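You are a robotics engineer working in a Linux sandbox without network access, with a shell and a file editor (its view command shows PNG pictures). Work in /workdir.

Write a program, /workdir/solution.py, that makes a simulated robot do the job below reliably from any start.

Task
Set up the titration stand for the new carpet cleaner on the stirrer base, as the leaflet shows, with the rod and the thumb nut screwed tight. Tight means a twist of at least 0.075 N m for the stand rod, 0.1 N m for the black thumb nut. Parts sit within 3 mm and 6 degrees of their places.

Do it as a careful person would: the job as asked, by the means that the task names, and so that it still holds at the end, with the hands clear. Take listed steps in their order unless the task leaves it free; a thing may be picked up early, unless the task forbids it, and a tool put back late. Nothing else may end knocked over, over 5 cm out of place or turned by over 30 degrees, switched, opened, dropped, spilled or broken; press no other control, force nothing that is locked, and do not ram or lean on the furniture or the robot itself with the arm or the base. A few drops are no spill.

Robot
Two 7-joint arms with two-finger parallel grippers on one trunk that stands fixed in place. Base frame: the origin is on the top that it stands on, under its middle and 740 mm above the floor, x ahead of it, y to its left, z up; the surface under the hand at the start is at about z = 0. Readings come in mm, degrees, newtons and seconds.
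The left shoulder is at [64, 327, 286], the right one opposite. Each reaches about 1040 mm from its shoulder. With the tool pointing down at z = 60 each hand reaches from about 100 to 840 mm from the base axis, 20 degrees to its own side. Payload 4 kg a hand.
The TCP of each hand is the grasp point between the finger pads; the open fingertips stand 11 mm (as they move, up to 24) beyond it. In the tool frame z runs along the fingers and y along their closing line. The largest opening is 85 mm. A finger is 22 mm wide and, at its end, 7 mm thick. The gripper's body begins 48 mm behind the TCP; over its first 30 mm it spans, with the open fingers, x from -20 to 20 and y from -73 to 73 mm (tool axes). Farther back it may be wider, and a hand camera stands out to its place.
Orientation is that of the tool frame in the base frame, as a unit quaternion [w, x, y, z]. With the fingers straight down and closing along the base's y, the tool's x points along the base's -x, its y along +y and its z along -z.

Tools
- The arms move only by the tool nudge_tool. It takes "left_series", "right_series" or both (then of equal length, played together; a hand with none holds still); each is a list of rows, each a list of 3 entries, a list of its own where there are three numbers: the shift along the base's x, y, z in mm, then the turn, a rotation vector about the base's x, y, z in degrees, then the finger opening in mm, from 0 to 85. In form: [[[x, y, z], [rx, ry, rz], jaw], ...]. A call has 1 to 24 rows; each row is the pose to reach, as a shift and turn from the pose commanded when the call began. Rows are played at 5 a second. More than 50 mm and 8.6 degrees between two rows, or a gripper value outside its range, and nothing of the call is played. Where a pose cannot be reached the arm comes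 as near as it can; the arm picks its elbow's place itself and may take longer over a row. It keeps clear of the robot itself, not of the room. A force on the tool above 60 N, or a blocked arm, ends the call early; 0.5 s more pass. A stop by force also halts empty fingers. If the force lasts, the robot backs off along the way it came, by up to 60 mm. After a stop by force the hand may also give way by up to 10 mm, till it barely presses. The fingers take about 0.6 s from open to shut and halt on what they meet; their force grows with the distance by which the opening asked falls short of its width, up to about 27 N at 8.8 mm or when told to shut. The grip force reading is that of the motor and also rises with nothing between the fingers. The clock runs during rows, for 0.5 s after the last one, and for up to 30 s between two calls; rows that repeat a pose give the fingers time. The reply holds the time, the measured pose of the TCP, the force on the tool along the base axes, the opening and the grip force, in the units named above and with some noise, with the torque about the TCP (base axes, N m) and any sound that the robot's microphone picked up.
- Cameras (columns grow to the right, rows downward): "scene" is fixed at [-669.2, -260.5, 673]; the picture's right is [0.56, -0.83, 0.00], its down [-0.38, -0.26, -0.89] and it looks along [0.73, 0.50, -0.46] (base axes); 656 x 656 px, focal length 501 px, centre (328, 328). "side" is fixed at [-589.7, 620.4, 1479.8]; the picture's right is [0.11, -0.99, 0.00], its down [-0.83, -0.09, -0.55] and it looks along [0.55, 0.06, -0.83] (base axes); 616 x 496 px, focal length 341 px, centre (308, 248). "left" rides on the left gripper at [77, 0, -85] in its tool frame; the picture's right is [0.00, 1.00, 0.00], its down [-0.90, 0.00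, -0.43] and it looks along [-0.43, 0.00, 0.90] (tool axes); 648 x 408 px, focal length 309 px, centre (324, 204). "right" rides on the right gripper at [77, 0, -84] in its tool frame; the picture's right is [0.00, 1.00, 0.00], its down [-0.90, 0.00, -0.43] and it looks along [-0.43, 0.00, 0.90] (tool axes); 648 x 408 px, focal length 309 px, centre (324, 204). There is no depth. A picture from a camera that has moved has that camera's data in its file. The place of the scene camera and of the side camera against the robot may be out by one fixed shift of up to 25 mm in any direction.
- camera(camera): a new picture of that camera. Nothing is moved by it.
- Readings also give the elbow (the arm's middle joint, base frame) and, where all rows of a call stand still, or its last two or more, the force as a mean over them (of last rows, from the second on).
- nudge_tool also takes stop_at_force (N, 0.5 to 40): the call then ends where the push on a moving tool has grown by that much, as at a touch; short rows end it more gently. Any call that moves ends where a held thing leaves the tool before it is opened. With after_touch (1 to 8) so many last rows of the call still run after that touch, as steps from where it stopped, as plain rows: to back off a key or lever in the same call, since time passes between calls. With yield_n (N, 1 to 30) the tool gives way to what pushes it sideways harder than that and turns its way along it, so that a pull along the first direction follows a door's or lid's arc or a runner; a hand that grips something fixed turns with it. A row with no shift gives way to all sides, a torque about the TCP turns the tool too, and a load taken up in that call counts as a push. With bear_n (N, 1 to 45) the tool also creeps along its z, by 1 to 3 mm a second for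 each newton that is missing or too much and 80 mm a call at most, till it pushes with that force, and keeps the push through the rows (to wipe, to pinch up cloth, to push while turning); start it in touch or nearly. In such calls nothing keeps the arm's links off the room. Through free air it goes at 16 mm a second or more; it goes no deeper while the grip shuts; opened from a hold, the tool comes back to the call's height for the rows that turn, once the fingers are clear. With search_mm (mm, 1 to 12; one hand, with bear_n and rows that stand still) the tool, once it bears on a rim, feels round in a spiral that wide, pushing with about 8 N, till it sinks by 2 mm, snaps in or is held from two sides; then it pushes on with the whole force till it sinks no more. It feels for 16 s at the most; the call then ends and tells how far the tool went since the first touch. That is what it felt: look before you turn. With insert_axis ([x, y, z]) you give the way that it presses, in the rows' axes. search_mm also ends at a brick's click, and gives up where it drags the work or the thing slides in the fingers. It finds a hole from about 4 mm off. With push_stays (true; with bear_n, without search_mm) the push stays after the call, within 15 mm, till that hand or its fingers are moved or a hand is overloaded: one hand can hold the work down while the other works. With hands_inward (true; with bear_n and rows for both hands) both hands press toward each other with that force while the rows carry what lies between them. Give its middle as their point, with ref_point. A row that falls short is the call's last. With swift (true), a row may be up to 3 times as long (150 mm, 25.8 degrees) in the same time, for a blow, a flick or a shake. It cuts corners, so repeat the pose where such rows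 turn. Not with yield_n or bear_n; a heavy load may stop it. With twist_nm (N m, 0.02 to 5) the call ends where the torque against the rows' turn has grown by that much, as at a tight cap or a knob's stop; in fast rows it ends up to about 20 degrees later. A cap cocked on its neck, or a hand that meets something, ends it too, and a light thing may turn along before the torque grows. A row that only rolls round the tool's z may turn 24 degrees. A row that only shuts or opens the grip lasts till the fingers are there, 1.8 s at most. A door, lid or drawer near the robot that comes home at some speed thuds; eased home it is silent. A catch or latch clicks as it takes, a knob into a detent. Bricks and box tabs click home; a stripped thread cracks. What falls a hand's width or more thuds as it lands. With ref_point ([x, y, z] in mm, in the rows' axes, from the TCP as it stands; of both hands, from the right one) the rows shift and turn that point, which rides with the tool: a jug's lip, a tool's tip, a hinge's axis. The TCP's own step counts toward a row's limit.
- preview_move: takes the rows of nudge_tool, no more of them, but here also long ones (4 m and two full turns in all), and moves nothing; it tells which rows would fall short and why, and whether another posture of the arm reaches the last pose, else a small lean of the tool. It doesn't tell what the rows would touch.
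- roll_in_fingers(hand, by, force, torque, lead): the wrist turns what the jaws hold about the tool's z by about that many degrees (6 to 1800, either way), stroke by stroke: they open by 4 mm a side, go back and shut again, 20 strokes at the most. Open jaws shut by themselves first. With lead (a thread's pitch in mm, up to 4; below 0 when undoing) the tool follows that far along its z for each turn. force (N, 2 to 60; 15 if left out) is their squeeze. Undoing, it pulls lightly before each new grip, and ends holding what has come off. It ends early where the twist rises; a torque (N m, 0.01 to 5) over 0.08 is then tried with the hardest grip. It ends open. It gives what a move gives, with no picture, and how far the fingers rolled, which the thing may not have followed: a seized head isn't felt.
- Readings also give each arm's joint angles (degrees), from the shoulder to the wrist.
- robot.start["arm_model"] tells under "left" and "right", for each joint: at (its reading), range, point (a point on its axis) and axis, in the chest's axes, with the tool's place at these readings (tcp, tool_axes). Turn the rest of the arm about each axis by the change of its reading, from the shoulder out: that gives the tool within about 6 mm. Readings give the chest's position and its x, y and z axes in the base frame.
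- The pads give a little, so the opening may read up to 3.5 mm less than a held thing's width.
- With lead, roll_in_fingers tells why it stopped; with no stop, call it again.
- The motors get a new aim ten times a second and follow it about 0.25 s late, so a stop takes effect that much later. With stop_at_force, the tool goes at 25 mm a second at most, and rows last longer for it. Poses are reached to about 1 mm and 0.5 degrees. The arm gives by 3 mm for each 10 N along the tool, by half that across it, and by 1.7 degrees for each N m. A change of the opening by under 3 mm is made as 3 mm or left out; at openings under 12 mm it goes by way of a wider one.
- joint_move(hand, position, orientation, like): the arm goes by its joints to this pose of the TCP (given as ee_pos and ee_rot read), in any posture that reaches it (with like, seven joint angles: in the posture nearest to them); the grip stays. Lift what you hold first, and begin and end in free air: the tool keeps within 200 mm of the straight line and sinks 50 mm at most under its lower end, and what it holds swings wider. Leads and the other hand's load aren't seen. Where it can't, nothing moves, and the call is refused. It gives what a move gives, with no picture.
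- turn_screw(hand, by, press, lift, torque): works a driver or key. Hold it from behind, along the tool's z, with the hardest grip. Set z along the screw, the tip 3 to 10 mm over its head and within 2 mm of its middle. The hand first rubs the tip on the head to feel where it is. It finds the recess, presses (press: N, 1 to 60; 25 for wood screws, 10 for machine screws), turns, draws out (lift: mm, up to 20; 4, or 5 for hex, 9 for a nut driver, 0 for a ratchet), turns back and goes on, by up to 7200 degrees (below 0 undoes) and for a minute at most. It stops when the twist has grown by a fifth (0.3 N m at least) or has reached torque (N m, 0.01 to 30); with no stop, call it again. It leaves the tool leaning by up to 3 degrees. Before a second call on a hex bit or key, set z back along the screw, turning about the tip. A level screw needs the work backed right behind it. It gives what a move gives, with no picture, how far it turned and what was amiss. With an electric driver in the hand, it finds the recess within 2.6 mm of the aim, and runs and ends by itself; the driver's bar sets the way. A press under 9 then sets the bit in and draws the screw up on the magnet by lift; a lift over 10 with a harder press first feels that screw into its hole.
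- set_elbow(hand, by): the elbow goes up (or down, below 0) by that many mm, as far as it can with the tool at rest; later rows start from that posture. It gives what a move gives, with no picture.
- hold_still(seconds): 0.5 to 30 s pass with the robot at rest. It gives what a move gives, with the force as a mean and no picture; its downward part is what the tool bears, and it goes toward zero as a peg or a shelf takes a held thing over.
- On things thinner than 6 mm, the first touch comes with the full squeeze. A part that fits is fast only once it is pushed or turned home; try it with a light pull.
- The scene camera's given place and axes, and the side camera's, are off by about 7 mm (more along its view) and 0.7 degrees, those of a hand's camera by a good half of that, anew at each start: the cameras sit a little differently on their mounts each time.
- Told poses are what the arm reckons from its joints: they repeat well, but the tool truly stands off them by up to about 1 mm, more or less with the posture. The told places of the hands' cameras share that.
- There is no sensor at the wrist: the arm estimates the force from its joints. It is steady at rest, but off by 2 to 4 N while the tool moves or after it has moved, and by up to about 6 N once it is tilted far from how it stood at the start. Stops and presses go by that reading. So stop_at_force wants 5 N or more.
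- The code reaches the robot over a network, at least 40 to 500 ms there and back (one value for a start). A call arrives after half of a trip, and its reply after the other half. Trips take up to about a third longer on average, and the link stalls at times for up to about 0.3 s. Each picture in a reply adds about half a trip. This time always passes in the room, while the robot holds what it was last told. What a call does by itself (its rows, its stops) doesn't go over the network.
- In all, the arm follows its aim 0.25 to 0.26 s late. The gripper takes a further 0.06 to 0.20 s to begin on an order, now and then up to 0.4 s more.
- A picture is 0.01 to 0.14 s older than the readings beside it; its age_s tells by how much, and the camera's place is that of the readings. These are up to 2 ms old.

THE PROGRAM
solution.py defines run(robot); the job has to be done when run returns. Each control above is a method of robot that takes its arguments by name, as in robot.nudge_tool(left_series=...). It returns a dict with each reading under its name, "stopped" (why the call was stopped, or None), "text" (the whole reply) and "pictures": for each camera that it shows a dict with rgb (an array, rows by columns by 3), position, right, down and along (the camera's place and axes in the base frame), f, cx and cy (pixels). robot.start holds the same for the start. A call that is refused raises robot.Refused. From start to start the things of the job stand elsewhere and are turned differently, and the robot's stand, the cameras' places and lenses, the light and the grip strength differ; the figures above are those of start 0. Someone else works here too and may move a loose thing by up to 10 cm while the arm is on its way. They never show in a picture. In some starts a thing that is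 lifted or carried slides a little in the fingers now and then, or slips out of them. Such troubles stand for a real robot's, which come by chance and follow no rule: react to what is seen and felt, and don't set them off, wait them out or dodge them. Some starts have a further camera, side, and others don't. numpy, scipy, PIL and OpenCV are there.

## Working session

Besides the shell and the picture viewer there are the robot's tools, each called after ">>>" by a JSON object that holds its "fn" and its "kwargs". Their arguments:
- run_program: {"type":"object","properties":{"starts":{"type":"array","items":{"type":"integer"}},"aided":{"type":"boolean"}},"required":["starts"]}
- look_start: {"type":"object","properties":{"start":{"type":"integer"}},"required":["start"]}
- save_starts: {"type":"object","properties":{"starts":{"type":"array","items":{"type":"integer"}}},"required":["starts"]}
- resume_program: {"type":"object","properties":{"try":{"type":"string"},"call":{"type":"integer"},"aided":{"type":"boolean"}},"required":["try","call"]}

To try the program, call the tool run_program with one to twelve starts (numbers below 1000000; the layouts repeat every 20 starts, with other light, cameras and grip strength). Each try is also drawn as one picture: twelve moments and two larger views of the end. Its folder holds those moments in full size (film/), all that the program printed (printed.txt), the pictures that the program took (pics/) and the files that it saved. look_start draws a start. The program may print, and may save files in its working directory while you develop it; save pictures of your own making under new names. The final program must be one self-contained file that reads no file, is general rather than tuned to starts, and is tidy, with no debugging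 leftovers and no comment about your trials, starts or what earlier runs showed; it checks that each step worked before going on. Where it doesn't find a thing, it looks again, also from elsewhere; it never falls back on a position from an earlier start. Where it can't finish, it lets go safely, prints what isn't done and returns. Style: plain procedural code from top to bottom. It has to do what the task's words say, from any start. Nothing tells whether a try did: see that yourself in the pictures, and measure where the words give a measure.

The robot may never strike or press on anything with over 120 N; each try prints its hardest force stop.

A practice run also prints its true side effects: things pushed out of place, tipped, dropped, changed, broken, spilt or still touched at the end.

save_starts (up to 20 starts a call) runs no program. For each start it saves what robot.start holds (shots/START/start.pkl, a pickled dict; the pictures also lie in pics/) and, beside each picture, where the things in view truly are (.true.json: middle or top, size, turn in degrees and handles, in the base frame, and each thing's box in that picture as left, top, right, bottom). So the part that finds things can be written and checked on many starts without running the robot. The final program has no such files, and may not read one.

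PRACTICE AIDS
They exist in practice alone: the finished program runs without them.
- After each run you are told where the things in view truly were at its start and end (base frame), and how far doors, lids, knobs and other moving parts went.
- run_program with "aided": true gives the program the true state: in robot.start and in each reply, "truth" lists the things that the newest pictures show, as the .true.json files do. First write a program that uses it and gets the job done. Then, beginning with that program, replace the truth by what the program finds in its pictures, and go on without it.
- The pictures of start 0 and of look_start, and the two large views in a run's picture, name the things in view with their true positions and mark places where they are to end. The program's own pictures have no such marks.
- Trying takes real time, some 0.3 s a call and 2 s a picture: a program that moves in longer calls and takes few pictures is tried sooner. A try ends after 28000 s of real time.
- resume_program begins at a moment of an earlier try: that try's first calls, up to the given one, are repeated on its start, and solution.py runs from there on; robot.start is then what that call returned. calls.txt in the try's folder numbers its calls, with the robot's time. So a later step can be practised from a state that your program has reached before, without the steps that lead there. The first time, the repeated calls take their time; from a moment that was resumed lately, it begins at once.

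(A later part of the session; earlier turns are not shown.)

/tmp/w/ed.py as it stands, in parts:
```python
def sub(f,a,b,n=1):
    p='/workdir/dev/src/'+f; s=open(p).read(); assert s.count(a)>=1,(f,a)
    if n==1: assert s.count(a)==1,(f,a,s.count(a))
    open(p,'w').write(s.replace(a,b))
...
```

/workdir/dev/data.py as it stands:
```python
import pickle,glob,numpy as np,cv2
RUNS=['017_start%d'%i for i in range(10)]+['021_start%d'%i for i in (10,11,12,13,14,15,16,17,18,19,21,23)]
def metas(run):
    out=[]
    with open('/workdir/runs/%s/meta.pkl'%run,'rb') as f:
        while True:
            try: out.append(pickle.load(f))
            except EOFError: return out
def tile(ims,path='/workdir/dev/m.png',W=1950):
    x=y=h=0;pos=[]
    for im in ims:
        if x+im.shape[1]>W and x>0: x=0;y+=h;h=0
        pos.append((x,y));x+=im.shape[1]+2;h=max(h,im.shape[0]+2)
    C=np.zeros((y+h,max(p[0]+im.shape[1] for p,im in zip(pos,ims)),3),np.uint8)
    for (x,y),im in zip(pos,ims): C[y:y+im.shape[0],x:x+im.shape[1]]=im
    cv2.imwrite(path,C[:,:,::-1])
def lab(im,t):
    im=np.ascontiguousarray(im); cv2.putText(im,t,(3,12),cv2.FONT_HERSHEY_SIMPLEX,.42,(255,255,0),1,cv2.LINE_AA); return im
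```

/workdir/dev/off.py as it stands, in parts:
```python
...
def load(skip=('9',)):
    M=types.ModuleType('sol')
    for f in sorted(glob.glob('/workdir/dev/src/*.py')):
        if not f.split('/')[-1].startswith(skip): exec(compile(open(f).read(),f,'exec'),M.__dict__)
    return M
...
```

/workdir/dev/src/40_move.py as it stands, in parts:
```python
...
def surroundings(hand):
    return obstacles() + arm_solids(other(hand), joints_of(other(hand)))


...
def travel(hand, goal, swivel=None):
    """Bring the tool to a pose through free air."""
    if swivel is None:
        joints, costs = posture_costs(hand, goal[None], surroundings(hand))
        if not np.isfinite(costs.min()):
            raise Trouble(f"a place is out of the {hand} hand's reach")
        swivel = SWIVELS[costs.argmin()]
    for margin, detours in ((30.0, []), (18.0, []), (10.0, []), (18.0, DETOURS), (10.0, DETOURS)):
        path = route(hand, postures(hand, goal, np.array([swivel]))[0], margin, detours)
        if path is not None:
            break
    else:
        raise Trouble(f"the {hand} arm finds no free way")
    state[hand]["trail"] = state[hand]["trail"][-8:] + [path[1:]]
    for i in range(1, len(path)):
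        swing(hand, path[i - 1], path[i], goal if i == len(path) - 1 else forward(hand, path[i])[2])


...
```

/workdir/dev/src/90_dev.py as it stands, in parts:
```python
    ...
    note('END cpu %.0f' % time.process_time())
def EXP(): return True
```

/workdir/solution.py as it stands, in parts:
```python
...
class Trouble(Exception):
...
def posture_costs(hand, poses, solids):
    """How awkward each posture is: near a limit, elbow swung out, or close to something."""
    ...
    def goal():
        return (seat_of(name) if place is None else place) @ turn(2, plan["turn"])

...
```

```bash
cd /workdir; sed -i 's/^def EXP(): return True/def EXP(): return False/' dev/src/90_dev.py; sh dev/build.sh final; awk 'length>120' solution.py; grep -n "def check_twist" -A12 solution.py; python3 - <<'EOF'
import ast,re,builtins,symtable
src=open('/workdir/solution.py').read(); t=ast.parse(src)
top=[]
for n in t.body:
    if isinstance(n,(ast.FunctionDef,ast.ClassDef)): top.append(n.name)
    elif isinstance(n,ast.Assign):
        top+=[x.id for tg in n.targets for x in ast.walk(tg) if isinstance(x,ast.Name)]
    elif isinstance(n,(ast.Import,ast.ImportFrom)): top+=[(a.asname or a.name) for a in n.names]
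loads=[x.id for x in ast.walk(t) if isinstance(x,ast.Name) and isinstance(x.ctx,ast.Load)]
print('unused',[n for n in top if n not in loads])
def walk(st):
    for s in st.get_symbols():
        if s.is_global() and s.is_referenced() and s.get_name() not in top and not hasattr(builtins,s.get_name()): print('undefined',s.get_name(),st.get_name())
    for c in st.get_children(): walk(c)
walk(symtable.symtable(src,'s','exec'))
for f in ast.walk(t):
    if isinstance(f,ast.FunctionDef):
        st={x.id for x in ast.walk(f) if isinstance(x,ast.Name) and isinstance(x.ctx,ast.Store)}|{a.arg for a in f.args.args}
        ld={x.id for x in ast.walk(f) if isinstance(x,ast.Name) and isinstance(x.ctx,ast.Load)}
        if st-ld-{'_'}: print(f.name,st-ld)
print('blank runs',len(re.findall(r'\n\n\n\n',src)),'trailing',len(re.findall(r' +\n',src)))
EOF
cp solution.py dev/final_043.py
```

```text
1848 /workdir/solution.py
1459:def check_twist(name):
1460-    """A round part can twist in the fingers: see from all round where its tap or label points; in doubt, look again."""
1461-    views = []
1462-    for span, elevation in ((240, 58), (200, 48)):
1463-        views += look_round(middle_of(name), span, elevation, 4)
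1464-        if views and recognise(name, world[name], views, (1, 1, 0, 0, 0, 0)):
1465-            world[name] = turned_to_mark(name, world[name], views)
1466-            recognise(name, world[name], views, (1, 1, 0, 0, 0, 8))
1467-        if is_on_seat(name):
1468-            break
1469-
1470-
1471-def put(name, plan, place=None):
unused []
undefined name top
undefined part top
undefined hand top
undefined x top
undefined y top
undefined z top
undefined bearing top
undefined out top
undefined up top
undefined tilt top
undefined side top
undefined weight top
undefined radius top
undefined i top
undefined point top
undefined way top
undefined along top
travel {'joints'}
blank runs 0 trailing 0
```

```bash
cd /tmp/w; python3 - <<'EOF'
from ed import *
sub('40_move.py','joints, costs = posture_costs(hand, goal[None], surroundings(hand))','costs = posture_costs(hand, goal[None], surroundings(hand))[1]')
EOF
cd /workdir; sh dev/build.sh final; cp solution.py dev/final_043.py; grep -n "goal\[None\]" -A4 solution.py
```

```text
1848 /workdir/solution.py
541:        costs = posture_costs(hand, goal[None], surroundings(hand))[1]
542-        if not np.isfinite(costs.min()):
543-            raise Trouble(f"a place is out of the {hand} hand's reach")
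544-        swivel = SWIVELS[costs.argmin()]
545-    for margin, detours in ((30.0, []), (18.0, []), (10.0, []), (18.0, DETOURS), (10.0, DETOURS)):
```

>>> {"fn": "run_program", "kwargs": {"starts": [81,82,83,84,85,87,89,91,93,97]}}

```text
start 81: the program ran to its end; ended at 2037 s after 622 calls; force stops 0; side effects: none; picture: runs/043_start81/film.png
truly, at the start (base frame, mm): titration beaker middle [462.0, 296.0, 41.0], turned -43.0 degrees; large stir bar middle [428.0, -28.0, 4.0], turned -89.0 degrees; long red spacer middle [351.0, 208.0, 41.0], turned 2.0 degrees; short black spacer middle [178.0, 370.0, 25.0], turned 97.0 degrees; electrode head middle [366.0, 100.0, 10.0], turned -100.0 degrees; plug-head pH electrode middle [355.0, -445.0, 77.0], turned -90.0 degrees; temperature probe middle [355.0, -495.0, 78.0], turned -90.0 degrees; short burette middle [359.0, -345.0, 140.0], turned -90.0 degrees; burette arm middle [479.0, -135.0, 6.0], turned 0.0 degrees; burette funnel middle [355.0, -395.0, 98.0], turned -90.0 degrees; green cleaner vial middle [349.0, 383.0, 33.0], turned 58.0 degrees; yellow cleaner vial middle [285.0, 176.0, 33.0], turned -52.0 degrees; stand rod middle [355.0, -295.0, 98.0], turned -90.0 degrees; black thumb nut middle [433.0, -396.0, 10.0], turned 83.0 degrees; leaflet middle [618.0, -4.0, 133.0], turned -89.0 degrees; light switch rocker middle [735.0, 300.0, 453.0], turned to 7.0 degrees (shut -7.0, open 7.0)
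truly, at the end (base frame, mm): titration beaker middle [462.0, 296.0, 41.0], turned -43.0 degrees; long red spacer middle [351.0, 208.0, 41.0], turned 2.0 degrees; short black spacer middle [178.0, 370.0, 25.0], turned 97.0 degrees; electrode head middle [366.0, 100.0, 10.0], turned -100.0 degrees; plug-head pH electrode middle [355.0, -445.0, 77.0], turned -90.0 degrees; temperature probe middle [355.0, -495.0, 78.0], turned -90.0 degrees; short burette middle [359.0, -345.0, 140.0], turned -90.0 degrees; burette arm middle [479.0, -135.0, 6.0], turned 0.0 degrees; burette funnel middle [355.0, -395.0, 98.0], turned -90.0 degrees; green cleaner vial middle [349.0, 383.0, 33.0], turned 58.0 degrees; yellow cleaner vial middle [285.0, 176.0, 33.0], turned -52.0 degrees; stand rod middle [355.0, -295.0, 98.0], turned -130.0 degrees; black thumb nut middle [433.0, -396.0, 10.0], turned 83.0 degrees
truly, parts that move: light switch rocker turns from -7 (shut) to 7 (open) degrees: 7 at the start, 7 to 7 on the way, 7 at the end
stand rod: stopped (right hand): the held thing left the tool; the commanded pose is now the measured one
stand rod: the stand rod lies out of reach
stand rod: the stand rod lies out of reach
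stand rod: the stand rod lies out of reach
stand rod: the stand rod lies out of reach
stand rod: the stand rod lies out of reach
stand rod: the stand rod lies out of reach
stand rod: the stand rod lies out of reach
stand rod: the stand rod lies out of reach
stand rod: the stand rod lies out of reach
stand rod: the stand rod lies out of reach
stand rod: the stand rod lies out of reach
stand rod: the stand rod lies out of reach
stand rod: the stand rod lies out of reach
stand rod: the stand rod lies out of reach
stand rod: the stand rod lies out of reach
stand rod: the stand rod lies out of reach
stand rod: the stand rod lies out of reach
Stopped: the stand rod could not be set up.
Not done: stand rod, long red spacer, beaker, stir bar, electrode head, temperature probe, pH electrode, short black spacer, burette, burette arm, thumb nut, funnel, yellow vial, green vial.

start 82: the program ran to its end; ended at 1955 s after 884 calls; force stops 0; side effects: none; picture: runs/043_start82/film.png
truly, at the start (base frame, mm): titration beaker middle [365.0, 334.0, 41.0], turned 12.0 degrees; long red spacer middle [151.0, 350.0, 41.0], turned -112.0 degrees; short black spacer middle [487.0, 271.0, 25.0], turned 32.0 degrees; electrode head middle [143.0, 167.0, 10.0], turned 117.0 degrees; plug-head pH electrode middle [355.0, -395.0, 77.0], turned -90.0 degrees; temperature probe middle [355.0, -445.0, 78.0], turned -90.0 degrees; short burette middle [359.0, -295.0, 140.0], turned -90.0 degrees; burette arm middle [442.0, 61.0, 6.0], turned -159.0 degrees; burette funnel middle [355.0, -345.0, 98.0], turned -90.0 degrees; green cleaner vial middle [373.0, 264.0, 33.0], turned 178.0 degrees; yellow cleaner vial middle [355.0, 405.0, 33.0], turned 38.0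 degrees; stand rod middle [355.0, -245.0, 98.0], turned -90.0 degrees; black thumb nut middle [220.0, -259.0, 10.0], turned 174.0 degrees; leaflet middle [616.0, 75.0, 133.0], turned -90.0 degrees; light switch rocker middle [735.0, 350.0, 453.0], turned to 7.0 degrees (shut -7.0, open 7.0); titration stirrer base middle [308.0, -95.0, 75.0], turned -90.0 degrees
truly, at the end (base frame, mm): titration beaker middle [295.0, -96.0, 86.0], turned -91.0 degrees; large stir bar middle [295.0, -95.0, 53.0], turned -89.0 degrees; long red spacer middle [385.0, -94.0, 86.0], turned 173.0 degrees; short black spacer middle [385.0, -95.0, 171.0], turned -58.0 degrees; electrode head middle [334.0, -95.0, 136.0], turned -90.0 degrees; plug-head pH electrode middle [287.0, -82.0, 129.0], turned 74.0 degrees; temperature probe middle [287.0, -111.0, 130.0], turned 9.0 degrees; short burette middle [318.0, -96.0, 192.0], turned -88.0 degrees; burette arm middle [350.0, -96.0, 201.0], turned 90.0 degrees; green cleaner vial middle [252.0, -36.0, 78.0], turned -91.0 degrees; yellow cleaner vial middle [252.0, -153.0, 78.0], turned -87.0 degrees; stand rod middle [385.0, -95.0, 137.0], turned -118.0 degrees
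truly, parts that move: light switch rocker turns from -7 (shut) to 7 (open) degrees: 7 at the start, 7 to 7 on the way, 7 at the end
long red spacer: the long red spacer is not where it was
electrode head: the electrode head is not where it was
electrode head: the right arm finds no free way
The titration stand is set up.

start 83: the program ran to its end; ended at 1622 s after 725 calls; force stops 0; side effects: none; picture: runs/043_start83/film.png
truly, at the start (base frame, mm): titration beaker middle [190.0, 270.0, 41.0], turned -31.0 degrees; long red spacer middle [151.0, -18.0, 41.0], turned 149.0 degrees; short black spacer middle [221.0, 67.0, 25.0], turned -95.0 degrees; electrode head middle [341.0, 166.0, 10.0], turned -69.0 degrees; plug-head pH electrode middle [355.0, -445.0, 77.0], turned -90.0 degrees; temperature probe middle [355.0, -495.0, 78.0], turned -90.0 degrees; short burette middle [359.0, -345.0, 140.0], turned -90.0 degrees; burette arm middle [376.0, 8.0, 6.0], turned 80.0 degrees; burette funnel middle [355.0, -395.0, 98.0], turned -90.0 degrees; green cleaner vial middle [555.0, 332.0, 33.0], turned 135.0 degrees; yellow cleaner vial middle [373.0, 264.0, 33.0], turned -115.0 degrees; stand rod middle [355.0, -295.0, 98.0], turned -90.0 degrees; black thumb nut middle [268.0, -417.0, 10.0], turned -120.0 degrees; leaflet middle [616.0, 25.0, 133.0], turned -90.0 degrees; titration stirrer base middle [308.0, -145.0, 75.0], turned -90.0 degrees; light switch rocker middle [735.0, 300.0, 453.0], turned to 7.0 degrees (shut -7.0, open 7.0)
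truly, at the end (base frame, mm): titration beaker middle [296.0, -146.0, 86.0], turned -88.0 degrees; large stir bar middle [294.0, -144.0, 53.0], turned -92.0 degrees; long red spacer middle [386.0, -145.0, 86.0], turned -77.0 degrees; short black spacer middle [385.0, -145.0, 171.0], turned -123.0 degrees; electrode head middle [334.0, -145.0, 136.0], turned -90.0 degrees; plug-head pH electrode middle [287.0, -132.0, 129.0], turned 75.0 degrees; temperature probe middle [287.0, -160.0, 130.0], turned -15.0 degrees; short burette middle [318.0, -145.0, 192.0], turned -90.0 degrees; burette arm middle [350.0, -146.0, 201.0], turned 90.0 degrees; burette funnel middle [313.0, -145.0, 278.0], turned -31.0 degrees; green cleaner vial middle [253.0, -87.0, 78.0], turned -88.0 degrees; yellow cleaner vial middle [252.0, -204.0, 78.0], turned -90.0 degrees; stand rod middle [385.0, -145.0, 137.0], turned -116.0 degrees; black thumb nut middle [385.0, -145.0, 217.0], turned -102.0 degrees
truly, parts that move: light switch rocker turns from -7 (shut) to 7 (open) degrees: 7 at the start, 7 to 7 on the way, 7 at the end
beaker: the beaker is not where it was
The titration stand is set up.

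start 84: the program ran to its end; ended at 1734 s after 748 calls; force stops 0; side effects: none; picture: runs/043_start84/film.png
truly, at the start (base frame, mm): titration beaker middle [516.0, 359.0, 41.0], turned -72.0 degrees; large stir bar middle [283.0, 248.0, 4.0], turned -7.0 degrees; long red spacer middle [112.0, 239.0, 41.0], turned 73.0 degrees; short black spacer middle [402.0, 505.0, 25.0], turned 59.0 degrees; electrode head middle [476.0, 164.0, 10.0], turned -50.0 degrees; plug-head pH electrode middle [42.0, -177.0, 77.0], turned -135.0 degrees; temperature probe middle [7.0, -212.0, 78.0], turned -135.0 degrees; short burette middle [116.0, -109.0, 140.0], turned -135.0 degrees; burette arm middle [231.0, 402.0, 6.0], turned 21.0 degrees; burette funnel middle [78.0, -141.0, 98.0], turned -135.0 degrees; green cleaner vial middle [464.0, 410.0, 33.0], turned 59.0 degrees; yellow cleaner vial middle [311.0, 190.0, 33.0], turned -48.0 degrees; stand rod middle [148.0, -71.0, 98.0], turned -135.0 degrees; black thumb nut middle [355.0, -13.0, 10.0], turned 61.0 degrees; leaflet middle [559.0, -29.0, 133.0], turned -135.0 degrees; titration stirrer base middle [222.0, 68.0, 75.0], turned -135.0 degrees
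truly, at the end (base frame, mm): titration beaker middle [212.0, 78.0, 86.0], turned -134.0 degrees; large stir bar middle [213.0, 77.0, 53.0], turned 45.0 degrees; long red spacer middle [277.0, 14.0, 86.0], turned 119.0 degrees; short black spacer middle [276.0, 15.0, 171.0], turned -32.0 degrees; electrode head middle [240.0, 50.0, 136.0], turned -135.0 degrees; plug-head pH electrode middle [216.0, 92.0, 129.0], turned -149.0 degrees; temperature probe middle [196.0, 72.0, 130.0], turned -132.0 degrees; short burette middle [228.0, 61.0, 192.0], turned -136.0 degrees; burette arm middle [250.0, 39.0, 201.0], turned 45.0 degrees; burette funnel middle [226.0, 63.0, 278.0], turned -105.0 degrees; green cleaner vial middle [224.0, 150.0, 78.0], turned -134.0 degrees; yellow cleaner vial middle [142.0, 68.0, 78.0], turned -138.0 degrees; stand rod middle [276.0, 14.0, 137.0], turned -83.0 degrees; black thumb nut middle [276.0, 14.0, 217.0], turned 60.0 degrees
truly, parts that move: light switch rocker turns from -7 (shut) to 7 (open) degrees: 7 at the start, 7 to 7 on the way, 7 at the end
beaker: the beaker is not where it was
The titration stand is set up.

start 85: the program ran to its end; ended at 1652 s after 698 calls; force stops 0; side effects: none; picture: runs/043_start85/film.png
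truly, at the start (base frame, mm): titration beaker middle [458.0, 469.0, 41.0], turned -128.0 degrees; large stir bar middle [627.0, 311.0, 4.0], turned 52.0 degrees; long red spacer middle [521.0, 170.0, 41.0], turned 73.0 degrees; short black spacer middle [437.0, 574.0, 25.0], turned 67.0 degrees; electrode head middle [664.0, 470.0, 10.0], turned 159.0 degrees; plug-head pH electrode middle [184.0, -35.0, 77.0], turned -135.0 degrees; temperature probe middle [149.0, -71.0, 78.0], turned -135.0 degrees; short burette middle [258.0, 32.0, 140.0], turned -135.0 degrees; burette arm middle [370.0, 18.0, 6.0], turned -146.0 degrees; burette funnel middle [219.0, 0.0, 98.0], turned -135.0 degrees; green cleaner vial middle [252.0, 428.0, 33.0], turned 156.0 degrees; yellow cleaner vial middle [563.0, 356.0, 33.0], turned -151.0 degrees; stand rod middle [290.0, 71.0, 98.0], turned -135.0 degrees; black thumb nut middle [205.0, 247.0, 10.0], turned 176.0 degrees; titration stirrer base middle [363.0, 210.0, 75.0], turned -135.0 degrees; leaflet middle [700.0, 113.0, 133.0], turned -135.0 degrees
truly, at the end (base frame, mm): titration beaker middle [355.0, 219.0, 86.0], turned -134.0 degrees; large stir bar middle [355.0, 218.0, 53.0], turned 47.0 degrees; long red spacer middle [418.0, 156.0, 86.0], turned 5.0 degrees; short black spacer middle [417.0, 155.0, 171.0], turned 7.0 degrees; electrode head middle [381.0, 191.0, 136.0], turned -135.0 degrees; plug-head pH electrode middle [358.0, 234.0, 129.0], turned 30.0 degrees; temperature probe middle [337.0, 213.0, 130.0], turned -75.0 degrees; short burette middle [370.0, 202.0, 192.0], turned -135.0 degrees; burette arm middle [393.0, 180.0, 201.0], turned -135.0 degrees; burette funnel middle [368.0, 205.0, 278.0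], turned -90.0 degrees; green cleaner vial middle [364.0, 289.0, 78.0], turned -134.0 degrees; yellow cleaner vial middle [282.0, 208.0, 78.0], turned -135.0 degrees; stand rod middle [417.0, 155.0, 137.0], turned -50.0 degrees; black thumb nut middle [417.0, 155.0, 217.0], turned 7.0 degrees; tissue box middle [198.0, -389.0, 85.0], turned -123.0 degrees
truly, parts that move: light switch rocker turns from -7 (shut) to 7 (open) degrees: 7 at the start, 7 to 7 on the way, 7 at the end
The titration stand is set up.

start 87: the program ran to its end; ended at 1700 s after 751 calls; force stops 0; side effects: none; picture: runs/043_start87/film.png
truly, at the start (base frame, mm): titration beaker middle [795.0, 417.0, 41.0], turned -164.0 degrees; long red spacer middle [562.0, 180.0, 41.0], turned -38.0 degrees; short black spacer middle [708.0, 387.0, 25.0], turned -166.0 degrees; electrode head middle [532.0, 316.0, 10.0], turned -179.0 degrees; plug-head pH electrode middle [184.0, -35.0, 77.0], turned -135.0 degrees; temperature probe middle [148.0, -71.0, 78.0], turned -135.0 degrees; short burette middle [258.0, 32.0, 140.0], turned -135.0 degrees; burette arm middle [378.0, 428.0, 6.0], turned 57.0 degrees; burette funnel middle [219.0, 0.0, 98.0], turned -135.0 degrees; green cleaner vial middle [622.0, 394.0, 33.0], turned 44.0 degrees; yellow cleaner vial middle [611.0, 462.0, 33.0], turned -119.0 degrees; stand rod middle [290.0, 71.0, 98.0], turned -135.0 degrees; black thumb nut middle [381.0, 33.0, 10.0], turned -86.0 degrees; titration stirrer base middle [363.0, 210.0, 75.0], turned -135.0 degrees; leaflet middle [701.0, 113.0, 133.0], turned -135.0 degrees
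truly, at the end (base frame, mm): titration beaker middle [354.0, 219.0, 86.0], turned -136.0 degrees; large stir bar middle [356.0, 221.0, 53.0], turned 45.0 degrees; long red spacer middle [418.0, 155.0, 86.0], turned -23.0 degrees; short black spacer middle [418.0, 155.0, 171.0], turned 165.0 degrees; electrode head middle [381.0, 192.0, 136.0], turned -136.0 degrees; plug-head pH electrode middle [359.0, 236.0, 129.0], turned 30.0 degrees; temperature probe middle [336.0, 215.0, 130.0], turned -75.0 degrees; short burette middle [369.0, 204.0, 192.0], turned -136.0 degrees; burette arm middle [392.0, 181.0, 201.0], turned -136.0 degrees; burette funnel middle [366.0, 207.0, 278.0], turned -106.0 degrees; green cleaner vial middle [364.0, 290.0, 78.0], turned -135.0 degrees; yellow cleaner vial middle [282.0, 208.0, 78.0], turned -134.0 degrees; stand rod middle [417.0, 155.0, 137.0], turned -54.0 degrees; black thumb nut middle [417.0, 155.0, 217.0], turned -118.0 degrees; tissue box middle [198.0, -389.0, 85.0], turned -123.0 degrees
truly, parts that move: light switch rocker turns from -7 (shut) to 7 (open) degrees: 7 at the start, 7 to 7 on the way, 7 at the end
burette arm: stopped in row 6 (left hand): the held thing left the tool; the commanded pose is now the measured one
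The titration stand is set up.

start 89: the program ran to its end; ended at 1747 s after 785 calls; force stops 0; side effects: none; picture: runs/043_start89/film.png
truly, at the start (base frame, mm): titration beaker middle [430.0, 585.0, 41.0], turned -162.0 degrees; large stir bar middle [479.0, 27.0, 4.0], turned 169.0 degrees; long red spacer middle [669.0, 458.0, 41.0], turned -42.0 degrees; short black spacer middle [491.0, 351.0, 25.0], turned -52.0 degrees; electrode head middle [561.0, 280.0, 10.0], turned -130.0 degrees; plug-head pH electrode middle [184.0, -35.0, 77.0], turned -135.0 degrees; temperature probe middle [149.0, -71.0, 78.0], turned -135.0 degrees; short burette middle [258.0, 32.0, 140.0], turned -135.0 degrees; burette arm middle [305.0, 405.0, 6.0], turned 11.0 degrees; burette funnel middle [219.0, 0.0, 98.0], turned -135.0 degrees; green cleaner vial middle [501.0, 417.0, 33.0], turned -139.0 degrees; yellow cleaner vial middle [650.0, 306.0, 33.0], turned -56.0 degrees; stand rod middle [290.0, 71.0, 98.0], turned -135.0 degrees; black thumb nut middle [160.0, 140.0, 10.0], turned -119.0 degrees; titration stirrer base middle [363.0, 210.0, 75.0], turned -135.0 degrees
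truly, at the end (base frame, mm): titration beaker middle [354.0, 218.0, 86.0], turned -136.0 degrees; large stir bar middle [355.0, 219.0, 53.0], turned 42.0 degrees; long red spacer middle [418.0, 155.0, 86.0], turned -118.0 degrees; short black spacer middle [417.0, 156.0, 171.0], turned -155.0 degrees; electrode head middle [381.0, 192.0, 136.0], turned -135.0 degrees; plug-head pH electrode middle [358.0, 234.0, 129.0], turned 33.0 degrees; temperature probe middle [337.0, 214.0, 130.0], turned -75.0 degrees; short burette middle [370.0, 203.0, 192.0], turned -134.0 degrees; burette arm middle [393.0, 181.0, 201.0], turned -135.0 degrees; burette funnel middle [367.0, 206.0, 278.0], turned -90.0 degrees; green cleaner vial middle [365.0, 291.0, 78.0], turned -134.0 degrees; yellow cleaner vial middle [282.0, 210.0, 78.0], turned -135.0 degrees; stand rod middle [417.0, 156.0, 137.0], turned -52.0 degrees; black thumb nut middle [417.0, 156.0, 217.0], turned -121.0 degrees; tissue box middle [198.0, -389.0, 85.0], turned -123.0 degrees
truly, parts that move: light switch rocker turns from -7 (shut) to 7 (open) degrees: 7 at the start, 7 to 7 on the way, 7 at the end
beaker: the beaker is not where it was
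The titration stand is set up.

start 91: the program ran to its end; ended at 1541 s after 653 calls; force stops 0; side effects: none; picture: runs/043_start91/film.png
truly, at the start (base frame, mm): titration beaker middle [605.0, 297.0, 41.0], turned -17.0 degrees; long red spacer middle [812.0, 493.0, 41.0], turned 67.0 degrees; short black spacer middle [502.0, 239.0, 25.0], turned -60.0 degrees; electrode head middle [680.0, 510.0, 10.0], turned 7.0 degrees; plug-head pH electrode middle [184.0, -35.0, 77.0], turned -135.0 degrees; temperature probe middle [148.0, -71.0, 78.0], turned -135.0 degrees; short burette middle [258.0, 32.0, 140.0], turned -135.0 degrees; burette arm middle [499.0, 488.0, 6.0], turned 125.0 degrees; burette funnel middle [219.0, 0.0, 98.0], turned -135.0 degrees; green cleaner vial middle [453.0, 401.0, 33.0], turned 119.0 degrees; yellow cleaner vial middle [452.0, 326.0, 33.0], turned 63.0 degrees; stand rod middle [290.0, 71.0, 98.0], turned -135.0 degrees; black thumb nut middle [326.0, -87.0, 10.0], turned 105.0 degrees; titration stirrer base middle [363.0, 210.0, 75.0], turned -135.0 degrees; leaflet middle [698.0, 123.0, 133.0], turned -136.0 degrees
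truly, at the end (base frame, mm): titration beaker middle [355.0, 220.0, 86.0], turned -135.0 degrees; large stir bar middle [356.0, 220.0, 53.0], turned 45.0 degrees; long red spacer middle [418.0, 155.0, 86.0], turned -8.0 degrees; short black spacer middle [417.0, 156.0, 171.0], turned -137.0 degrees; electrode head middle [381.0, 192.0, 136.0], turned -135.0 degrees; plug-head pH electrode middle [359.0, 237.0, 129.0], turned 31.0 degrees; temperature probe middle [337.0, 215.0, 130.0], turned -60.0 degrees; short burette middle [370.0, 203.0, 192.0], turned -136.0 degrees; burette arm middle [392.0, 181.0, 201.0], turned 45.0 degrees; burette funnel middle [368.0, 207.0, 278.0], turned -90.0 degrees; green cleaner vial middle [365.0, 291.0, 78.0], turned -136.0 degrees; yellow cleaner vial middle [283.0, 209.0, 78.0], turned -134.0 degrees; stand rod middle [417.0, 155.0, 137.0], turned -51.0 degrees; black thumb nut middle [417.0, 155.0, 217.0], turned 146.0 degrees; tissue box middle [198.0, -389.0, 85.0], turned -123.0 degrees
truly, parts that move: light switch rocker turns from -7 (shut) to 7 (open) degrees: 7 at the start, 7 to 7 on the way, 7 at the end
The titration stand is set up.

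start 93: the program ran to its end; ended at 1676 s after 813 calls; force stops 0; side effects: none; picture: runs/043_start93/film.png
truly, at the start (base frame, mm): titration beaker middle [114.0, 9.0, 41.0], turned -58.0 degrees; large stir bar middle [445.0, 242.0, 4.0], turned -62.0 degrees; long red spacer middle [512.0, 300.0, 41.0], turned 144.0 degrees; short black spacer middle [232.0, 56.0, 25.0], turned 62.0 degrees; electrode head middle [286.0, 376.0, 10.0], turned 118.0 degrees; plug-head pH electrode middle [355.0, -395.0, 77.0], turned -90.0 degrees; temperature probe middle [355.0, -445.0, 78.0], turned -90.0 degrees; short burette middle [359.0, -295.0, 140.0], turned -90.0 degrees; burette arm middle [374.0, 96.0, 6.0], turned -91.0 degrees; burette funnel middle [355.0, -345.0, 98.0], turned -90.0 degrees; green cleaner vial middle [367.0, 154.0, 33.0], turned -74.0 degrees; yellow cleaner vial middle [260.0, 154.0, 33.0], turned -83.0 degrees; stand rod middle [355.0, -245.0, 98.0], turned -90.0 degrees; black thumb nut middle [119.0, -246.0, 10.0], turned 51.0 degrees; leaflet middle [572.0, 18.0, 133.0], turned -89.0 degrees; titration stirrer base middle [308.0, -95.0, 75.0], turned -90.0 degrees
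truly, at the end (base frame, mm): titration beaker middle [295.0, -95.0, 86.0], turned -90.0 degrees; large stir bar middle [294.0, -95.0, 53.0], turned -89.0 degrees; long red spacer middle [386.0, -95.0, 86.0], turned 154.0 degrees; short black spacer middle [386.0, -95.0, 171.0], turned 15.0 degrees; electrode head middle [334.0, -96.0, 136.0], turned -90.0 degrees; plug-head pH electrode middle [288.0, -82.0, 129.0], turned 78.0 degrees; temperature probe middle [286.0, -112.0, 130.0], turned 16.0 degrees; short burette middle [319.0, -95.0, 192.0], turned -90.0 degrees; burette arm middle [350.0, -97.0, 201.0], turned -90.0 degrees; burette funnel middle [314.0, -96.0, 278.0], turned -45.0 degrees; green cleaner vial middle [252.0, -37.0, 78.0], turned -88.0 degrees; yellow cleaner vial middle [252.0, -153.0, 78.0], turned -87.0 degrees; stand rod middle [385.0, -95.0, 137.0], turned -114.0 degrees; black thumb nut middle [385.0, -95.0, 217.0], turned 178.0 degrees
truly, parts that move: light switch rocker turns from -7 (shut) to 7 (open) degrees: 7 at the start, 7 to 7 on the way, 7 at the end
The titration stand is set up.

start 97: the program ran to its end; ended at 1682 s after 729 calls; force stops 0; side effects: none; picture: runs/043_start97/film.png
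truly, at the start (base frame, mm): titration beaker middle [332.0, 309.0, 41.0], turned -119.0 degrees; long red spacer middle [407.0, 99.0, 41.0], turned -98.0 degrees; short black spacer middle [422.0, 374.0, 25.0], turned 125.0 degrees; electrode head middle [401.0, 221.0, 10.0], turned 118.0 degrees; plug-head pH electrode middle [42.0, -177.0, 77.0], turned -135.0 degrees; temperature probe middle [7.0, -212.0, 78.0], turned -135.0 degrees; short burette middle [116.0, -109.0, 140.0], turned -135.0 degrees; burette arm middle [514.0, 185.0, 6.0], turned -29.0 degrees; burette funnel middle [78.0, -141.0, 98.0], turned -135.0 degrees; green cleaner vial middle [486.0, 321.0, 33.0], turned -91.0 degrees; yellow cleaner vial middle [403.0, 5.0, 33.0], turned 116.0 degrees; stand rod middle [149.0, -71.0, 98.0], turned -135.0 degrees; black thumb nut middle [325.0, -121.0, 10.0], turned -143.0 degrees; leaflet middle [597.0, 3.0, 133.0], turned -135.0 degrees; titration stirrer base middle [222.0, 68.0, 75.0], turned -135.0 degrees
truly, at the end (base frame, mm): titration beaker middle [212.0, 79.0, 86.0], turned -134.0 degrees; large stir bar middle [213.0, 79.0, 53.0], turned 45.0 degrees; long red spacer middle [276.0, 15.0, 86.0], turned -53.0 degrees; short black spacer middle [275.0, 14.0, 171.0], turned 81.0 degrees; electrode head middle [240.0, 50.0, 136.0], turned -135.0 degrees; plug-head pH electrode middle [216.0, 94.0, 129.0], turned -150.0 degrees; temperature probe middle [195.0, 73.0, 130.0], turned -133.0 degrees; short burette middle [228.0, 61.0, 192.0], turned -135.0 degrees; burette arm middle [249.0, 40.0, 201.0], turned -135.0 degrees; burette funnel middle [225.0, 64.0, 278.0], turned -105.0 degrees; green cleaner vial middle [223.0, 150.0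, 78.0], turned -136.0 degrees; yellow cleaner vial middle [140.0, 67.0, 78.0], turned -134.0 degrees; stand rod middle [276.0, 14.0, 137.0], turned -91.0 degrees; black thumb nut middle [276.0, 14.0, 217.0], turned -102.0 degrees
truly, parts that move: light switch rocker turns from -7 (shut) to 7 (open) degrees: 7 at the start, 7 to 7 on the way, 7 at the end
The titration stand is set up.
```

View /workdir/runs/043_start81/film.png

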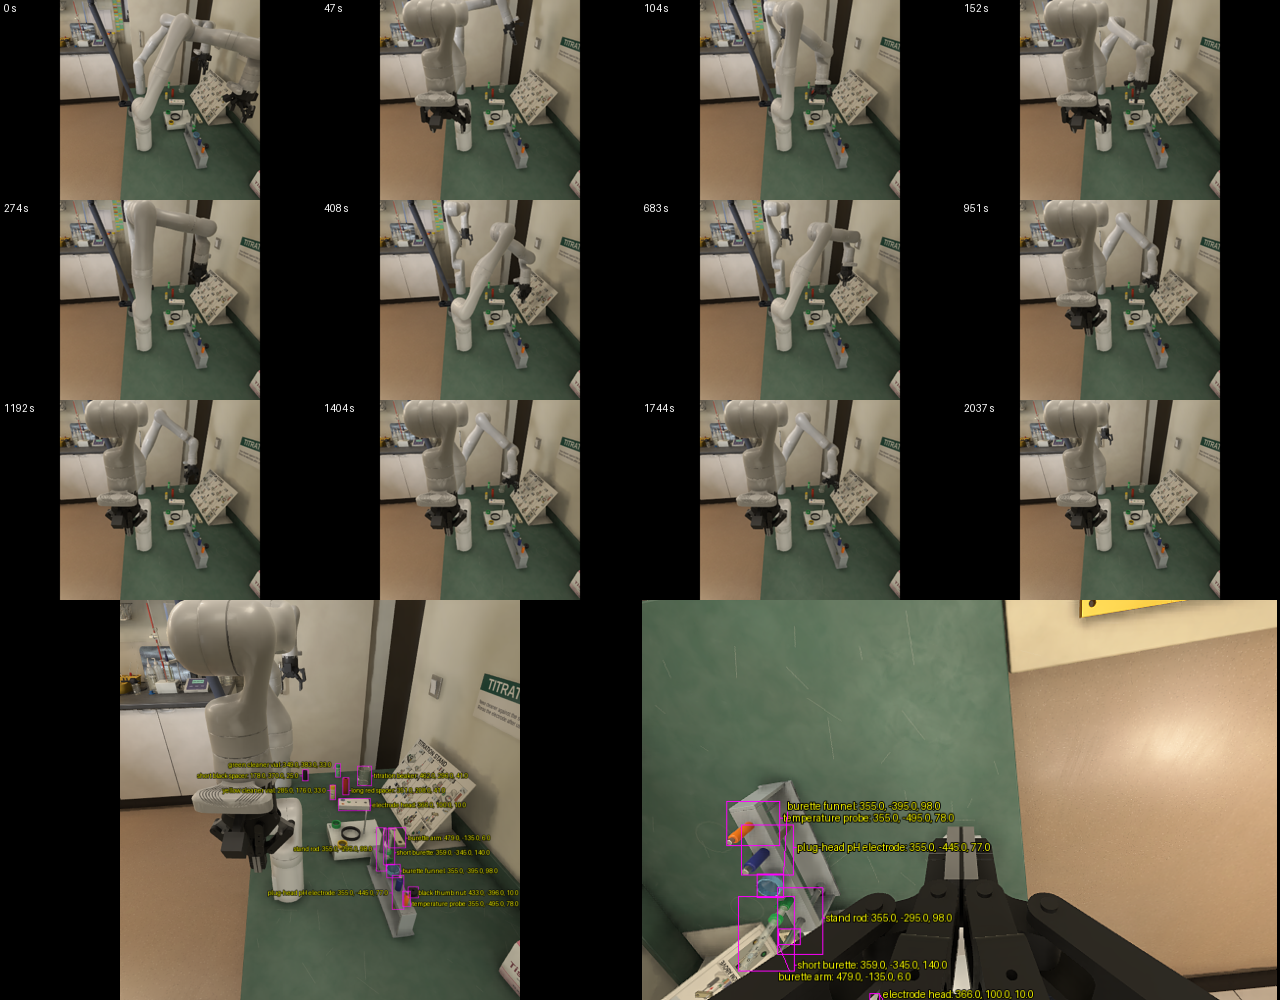

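View /workdir/runs/043_start82/film.png

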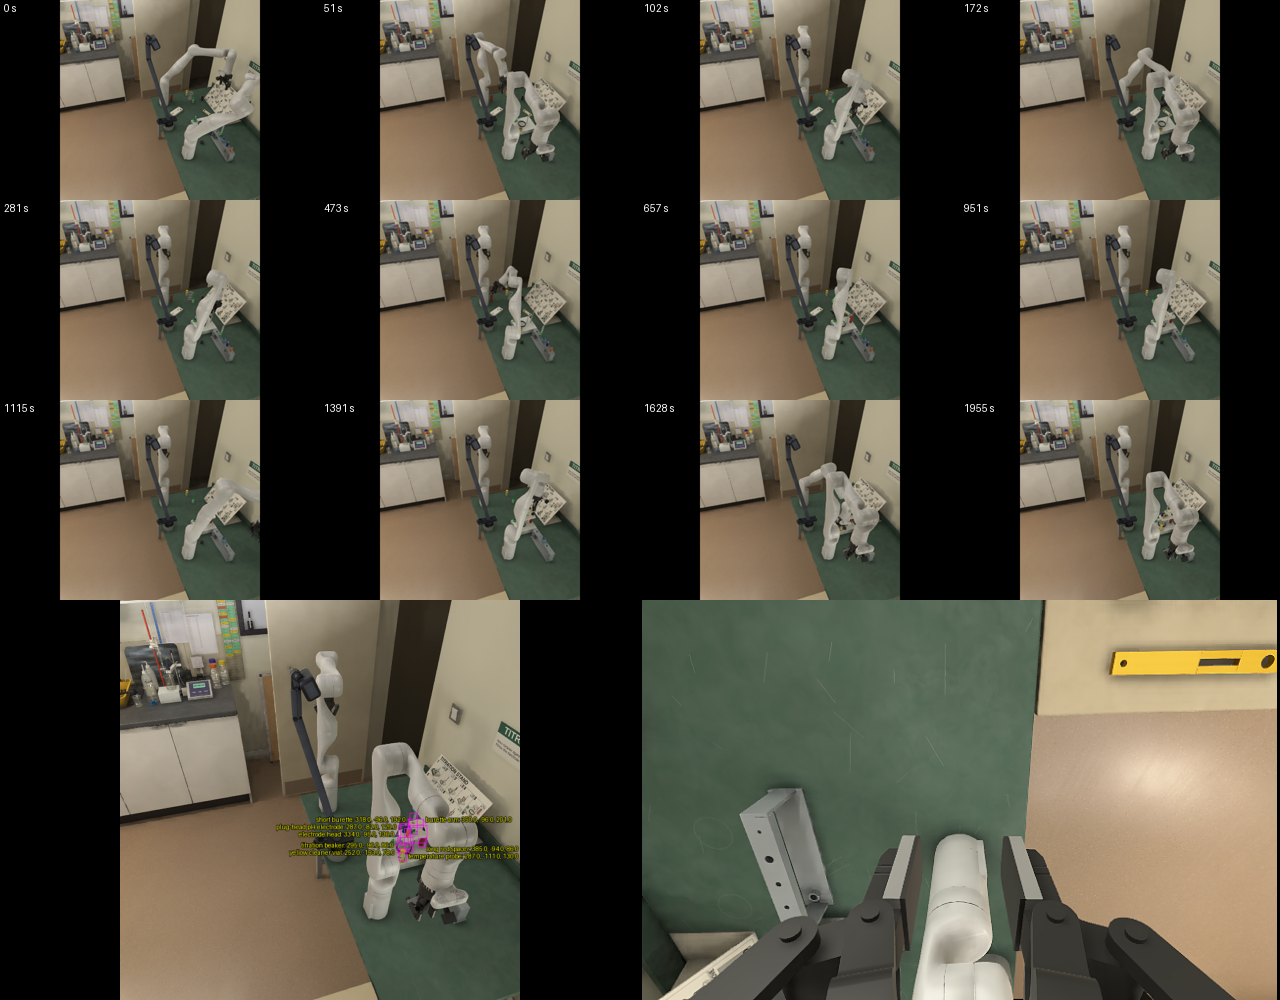

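```bash
cd /workdir; awk '$2>300 && $2<620' runs/043_start81/calls.txt | cut -c1-150 | head -90
```

```text
125 300.2 s hold_still
126 300.4 s camera
127 302.6 s joint_move
128 311.6 s joint_move
129 312.9 s hold_still
130 313.1 s camera
131 318.5 s joint_move
132 319.8 s hold_still
133 320.0 s camera
134 323.4 s joint_move
135 324.6 s hold_still
136 324.8 s camera
137 344.9 s joint_move
138 346.1 s hold_still
139 346.3 s camera
140 351.8 s joint_move
141 353.0 s hold_still
142 353.3 s camera
143 358.9 s joint_move
144 360.1 s hold_still
145 360.4 s camera
146 365.9 s joint_move
147 367.1 s hold_still
148 367.3 s camera
149 383.9 s joint_move
150 385.1 s hold_still
151 385.3 s camera
152 387.5 s joint_move
153 396.5 s joint_move
154 397.7 s hold_still
155 397.9 s camera
156 403.4 s joint_move
157 404.6 s hold_still
158 404.8 s camera
159 408.2 s joint_move
160 409.4 s hold_still
161 409.7 s camera
162 429.4 s joint_move
163 430.6 s hold_still
164 430.9 s camera
165 436.4 s joint_move
166 437.6 s hold_still
167 437.8 s camera
168 443.5 s joint_move
169 444.7 s hold_still
170 444.9 s camera
171 450.5 s joint_move
172 451.7 s hold_still
173 451.9 s camera
174 468.4 s joint_move
175 469.6 s hold_still
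176 469.9 s camera
177 472.1 s joint_move
178 481.1 s joint_move
179 482.3 s hold_still
180 482.5 s camera
181 487.9 s joint_move
182 489.2 s hold_still
183 489.4 s camera
184 492.8 s joint_move
185 494.0 s hold_still
186 494.2 s camera
187 514.2 s joint_move
188 515.5 s hold_still
189 515.7 s camera
190 521.2 s joint_move
191 522.4 s hold_still
192 522.6 s camera
193 528.2 s joint_move
194 529.5 s hold_still
195 529.7 s camera
196 535.2 s joint_move
197 536.5 s hold_still
198 536.7 s camera
199 553.0 s joint_move
200 554.2 s hold_still
201 554.4 s camera
202 556.5 s joint_move
203 565.6 s joint_move
204 566.8 s hold_still
205 567.1 s camera
206 572.5 s joint_move
207 573.7 s hold_still
208 573.9 s camera
209 577.3 s joint_move
210 578.5 s hold_still
211 578.7 s camera
212 598.5 s joint_move
213 599.8 s hold_still
214 600.0 s camera
```

```bash
cd /workdir; awk '$2>200 && $2<302' runs/043_start81/calls.txt | cut -c1-100 | tr '\n' ';'; echo; ls runs/043_start81/pics | grep png | sed -n 28,50p | tr '\n' ' '; echo; ls runs/043_start82/pics | grep png | tail -12 | tr '\n' ' '; cat /tmp/w/v1.py
```

```text
92 219.3 s joint_move;93 223.6 s joint_move;94 225.1 s nudge_tool;95 230.6 s joint_move;96 232.2 s joint_move;97 233.4 s hold_still;98 233.6 s camera;99 234.7 s nudge_tool;100 235.9 s hold_still;101 236.1 s camera;102 237.2 s nudge_tool;103 240.7 s nudge_tool;104 242.4 s nudge_tool;105 243.6 s hold_still;106 243.8 s camera;107 245.9 s nudge_tool;108 247.1 s hold_still;109 247.3 s camera;110 249.8 s joint_move;111 251.2 s nudge_tool;112 260.4 s joint_move;113 261.6 s hold_still;114 261.9 s camera;115 267.4 s joint_move;116 268.6 s hold_still;117 268.8 s camera;118 274.4 s joint_move;119 275.6 s hold_still;120 275.9 s camera;121 281.4 s joint_move;122 282.6 s hold_still;123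 282.8 s camera;124 299.0 s joint_move;125 300.2 s hold_still;126 300.4 s camera;
107_left.png 110_left.png 114_left.png 123_right.png 126_right.png 131_right.png 135_right.png 141_right.png 144_right.png 148_right.png 151_right.png 155_right.png 159_right.png 163_right.png 166_right.png 170_right.png 173_right.png 176_right.png 180_right.png 183_right.png 188_right.png 191_right.png 195_right.png 
897_right.png 900_right.png 903_right.png 911_right.png 918_left.png 921_left.png 926_left.png 929_left.png 933_left.png 937_left.png 941_left.png 944_left.png import sys; sys.path.insert(0,'/workdir/dev')
from data import *
ims=[]
for p in sys.argv[1:]:
    r,n=p.split(':'); f=glob.glob('/workdir/runs/%s/pics/%s_*.png'%(r,n))[0]
    ims.append(lab(cv2.imread(f)[:,:,::-1].copy(),p))
tile(ims)
```

```bash
cd /tmp/w; python3 v1.py 043_start81:148 043_start81:151 043_start81:155 043_start81:159 043_start81:163 043_start81:166 043_start81:170 043_start81:173 043_start81:176 043_start81:180 043_start81:183 043_start82:941; python3 - <<'EOF'
import json
for n in (141,144,148,151,155,159,163,166,170,173):
    d=json.load(open('/workdir/runs/043_start81/pics/%d_right.json'%n)); print(n,{k:d[k] for k in d if k in('position','along','time_s')})
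EOF
```

```text
141 {'position': [323.0, -335.9, 432.7], 'along': [0.1485, 0.2747, -0.95]}
144 {'position': [473.2, -291.8, 433.2], 'along': [-0.2706, 0.147, -0.9514]}
148 {'position': [429.7, -141.1, 433.5], 'along': [-0.1472, -0.2702, -0.9514]}
151 {'position': [278.7, -184.3, 432.9], 'along': [0.2741, -0.1509, -0.9498]}
155 {'position': [481.8, -242.6, 210.2], 'along': [0.1915, 0.4911, -0.8498]}
159 {'position': [592.5, 43.0, 294.9], 'along': [-0.1888, -0.4938, -0.8489]}
163 {'position': [409.9, -77.8, 209.6], 'along': [0.491, -0.1961, -0.8489]}
166 {'position': [476.7, -8.1, 209.4], 'along': [0.2131, -0.4877, -0.8466]}
170 {'position': [487.4, -228.0, 348.3], 'along': [0.1157, 0.2885, -0.9505]}
173 {'position': [631.4, -163.7, 348.6], 'along': [-0.2896, 0.1094, -0.9509]}
```

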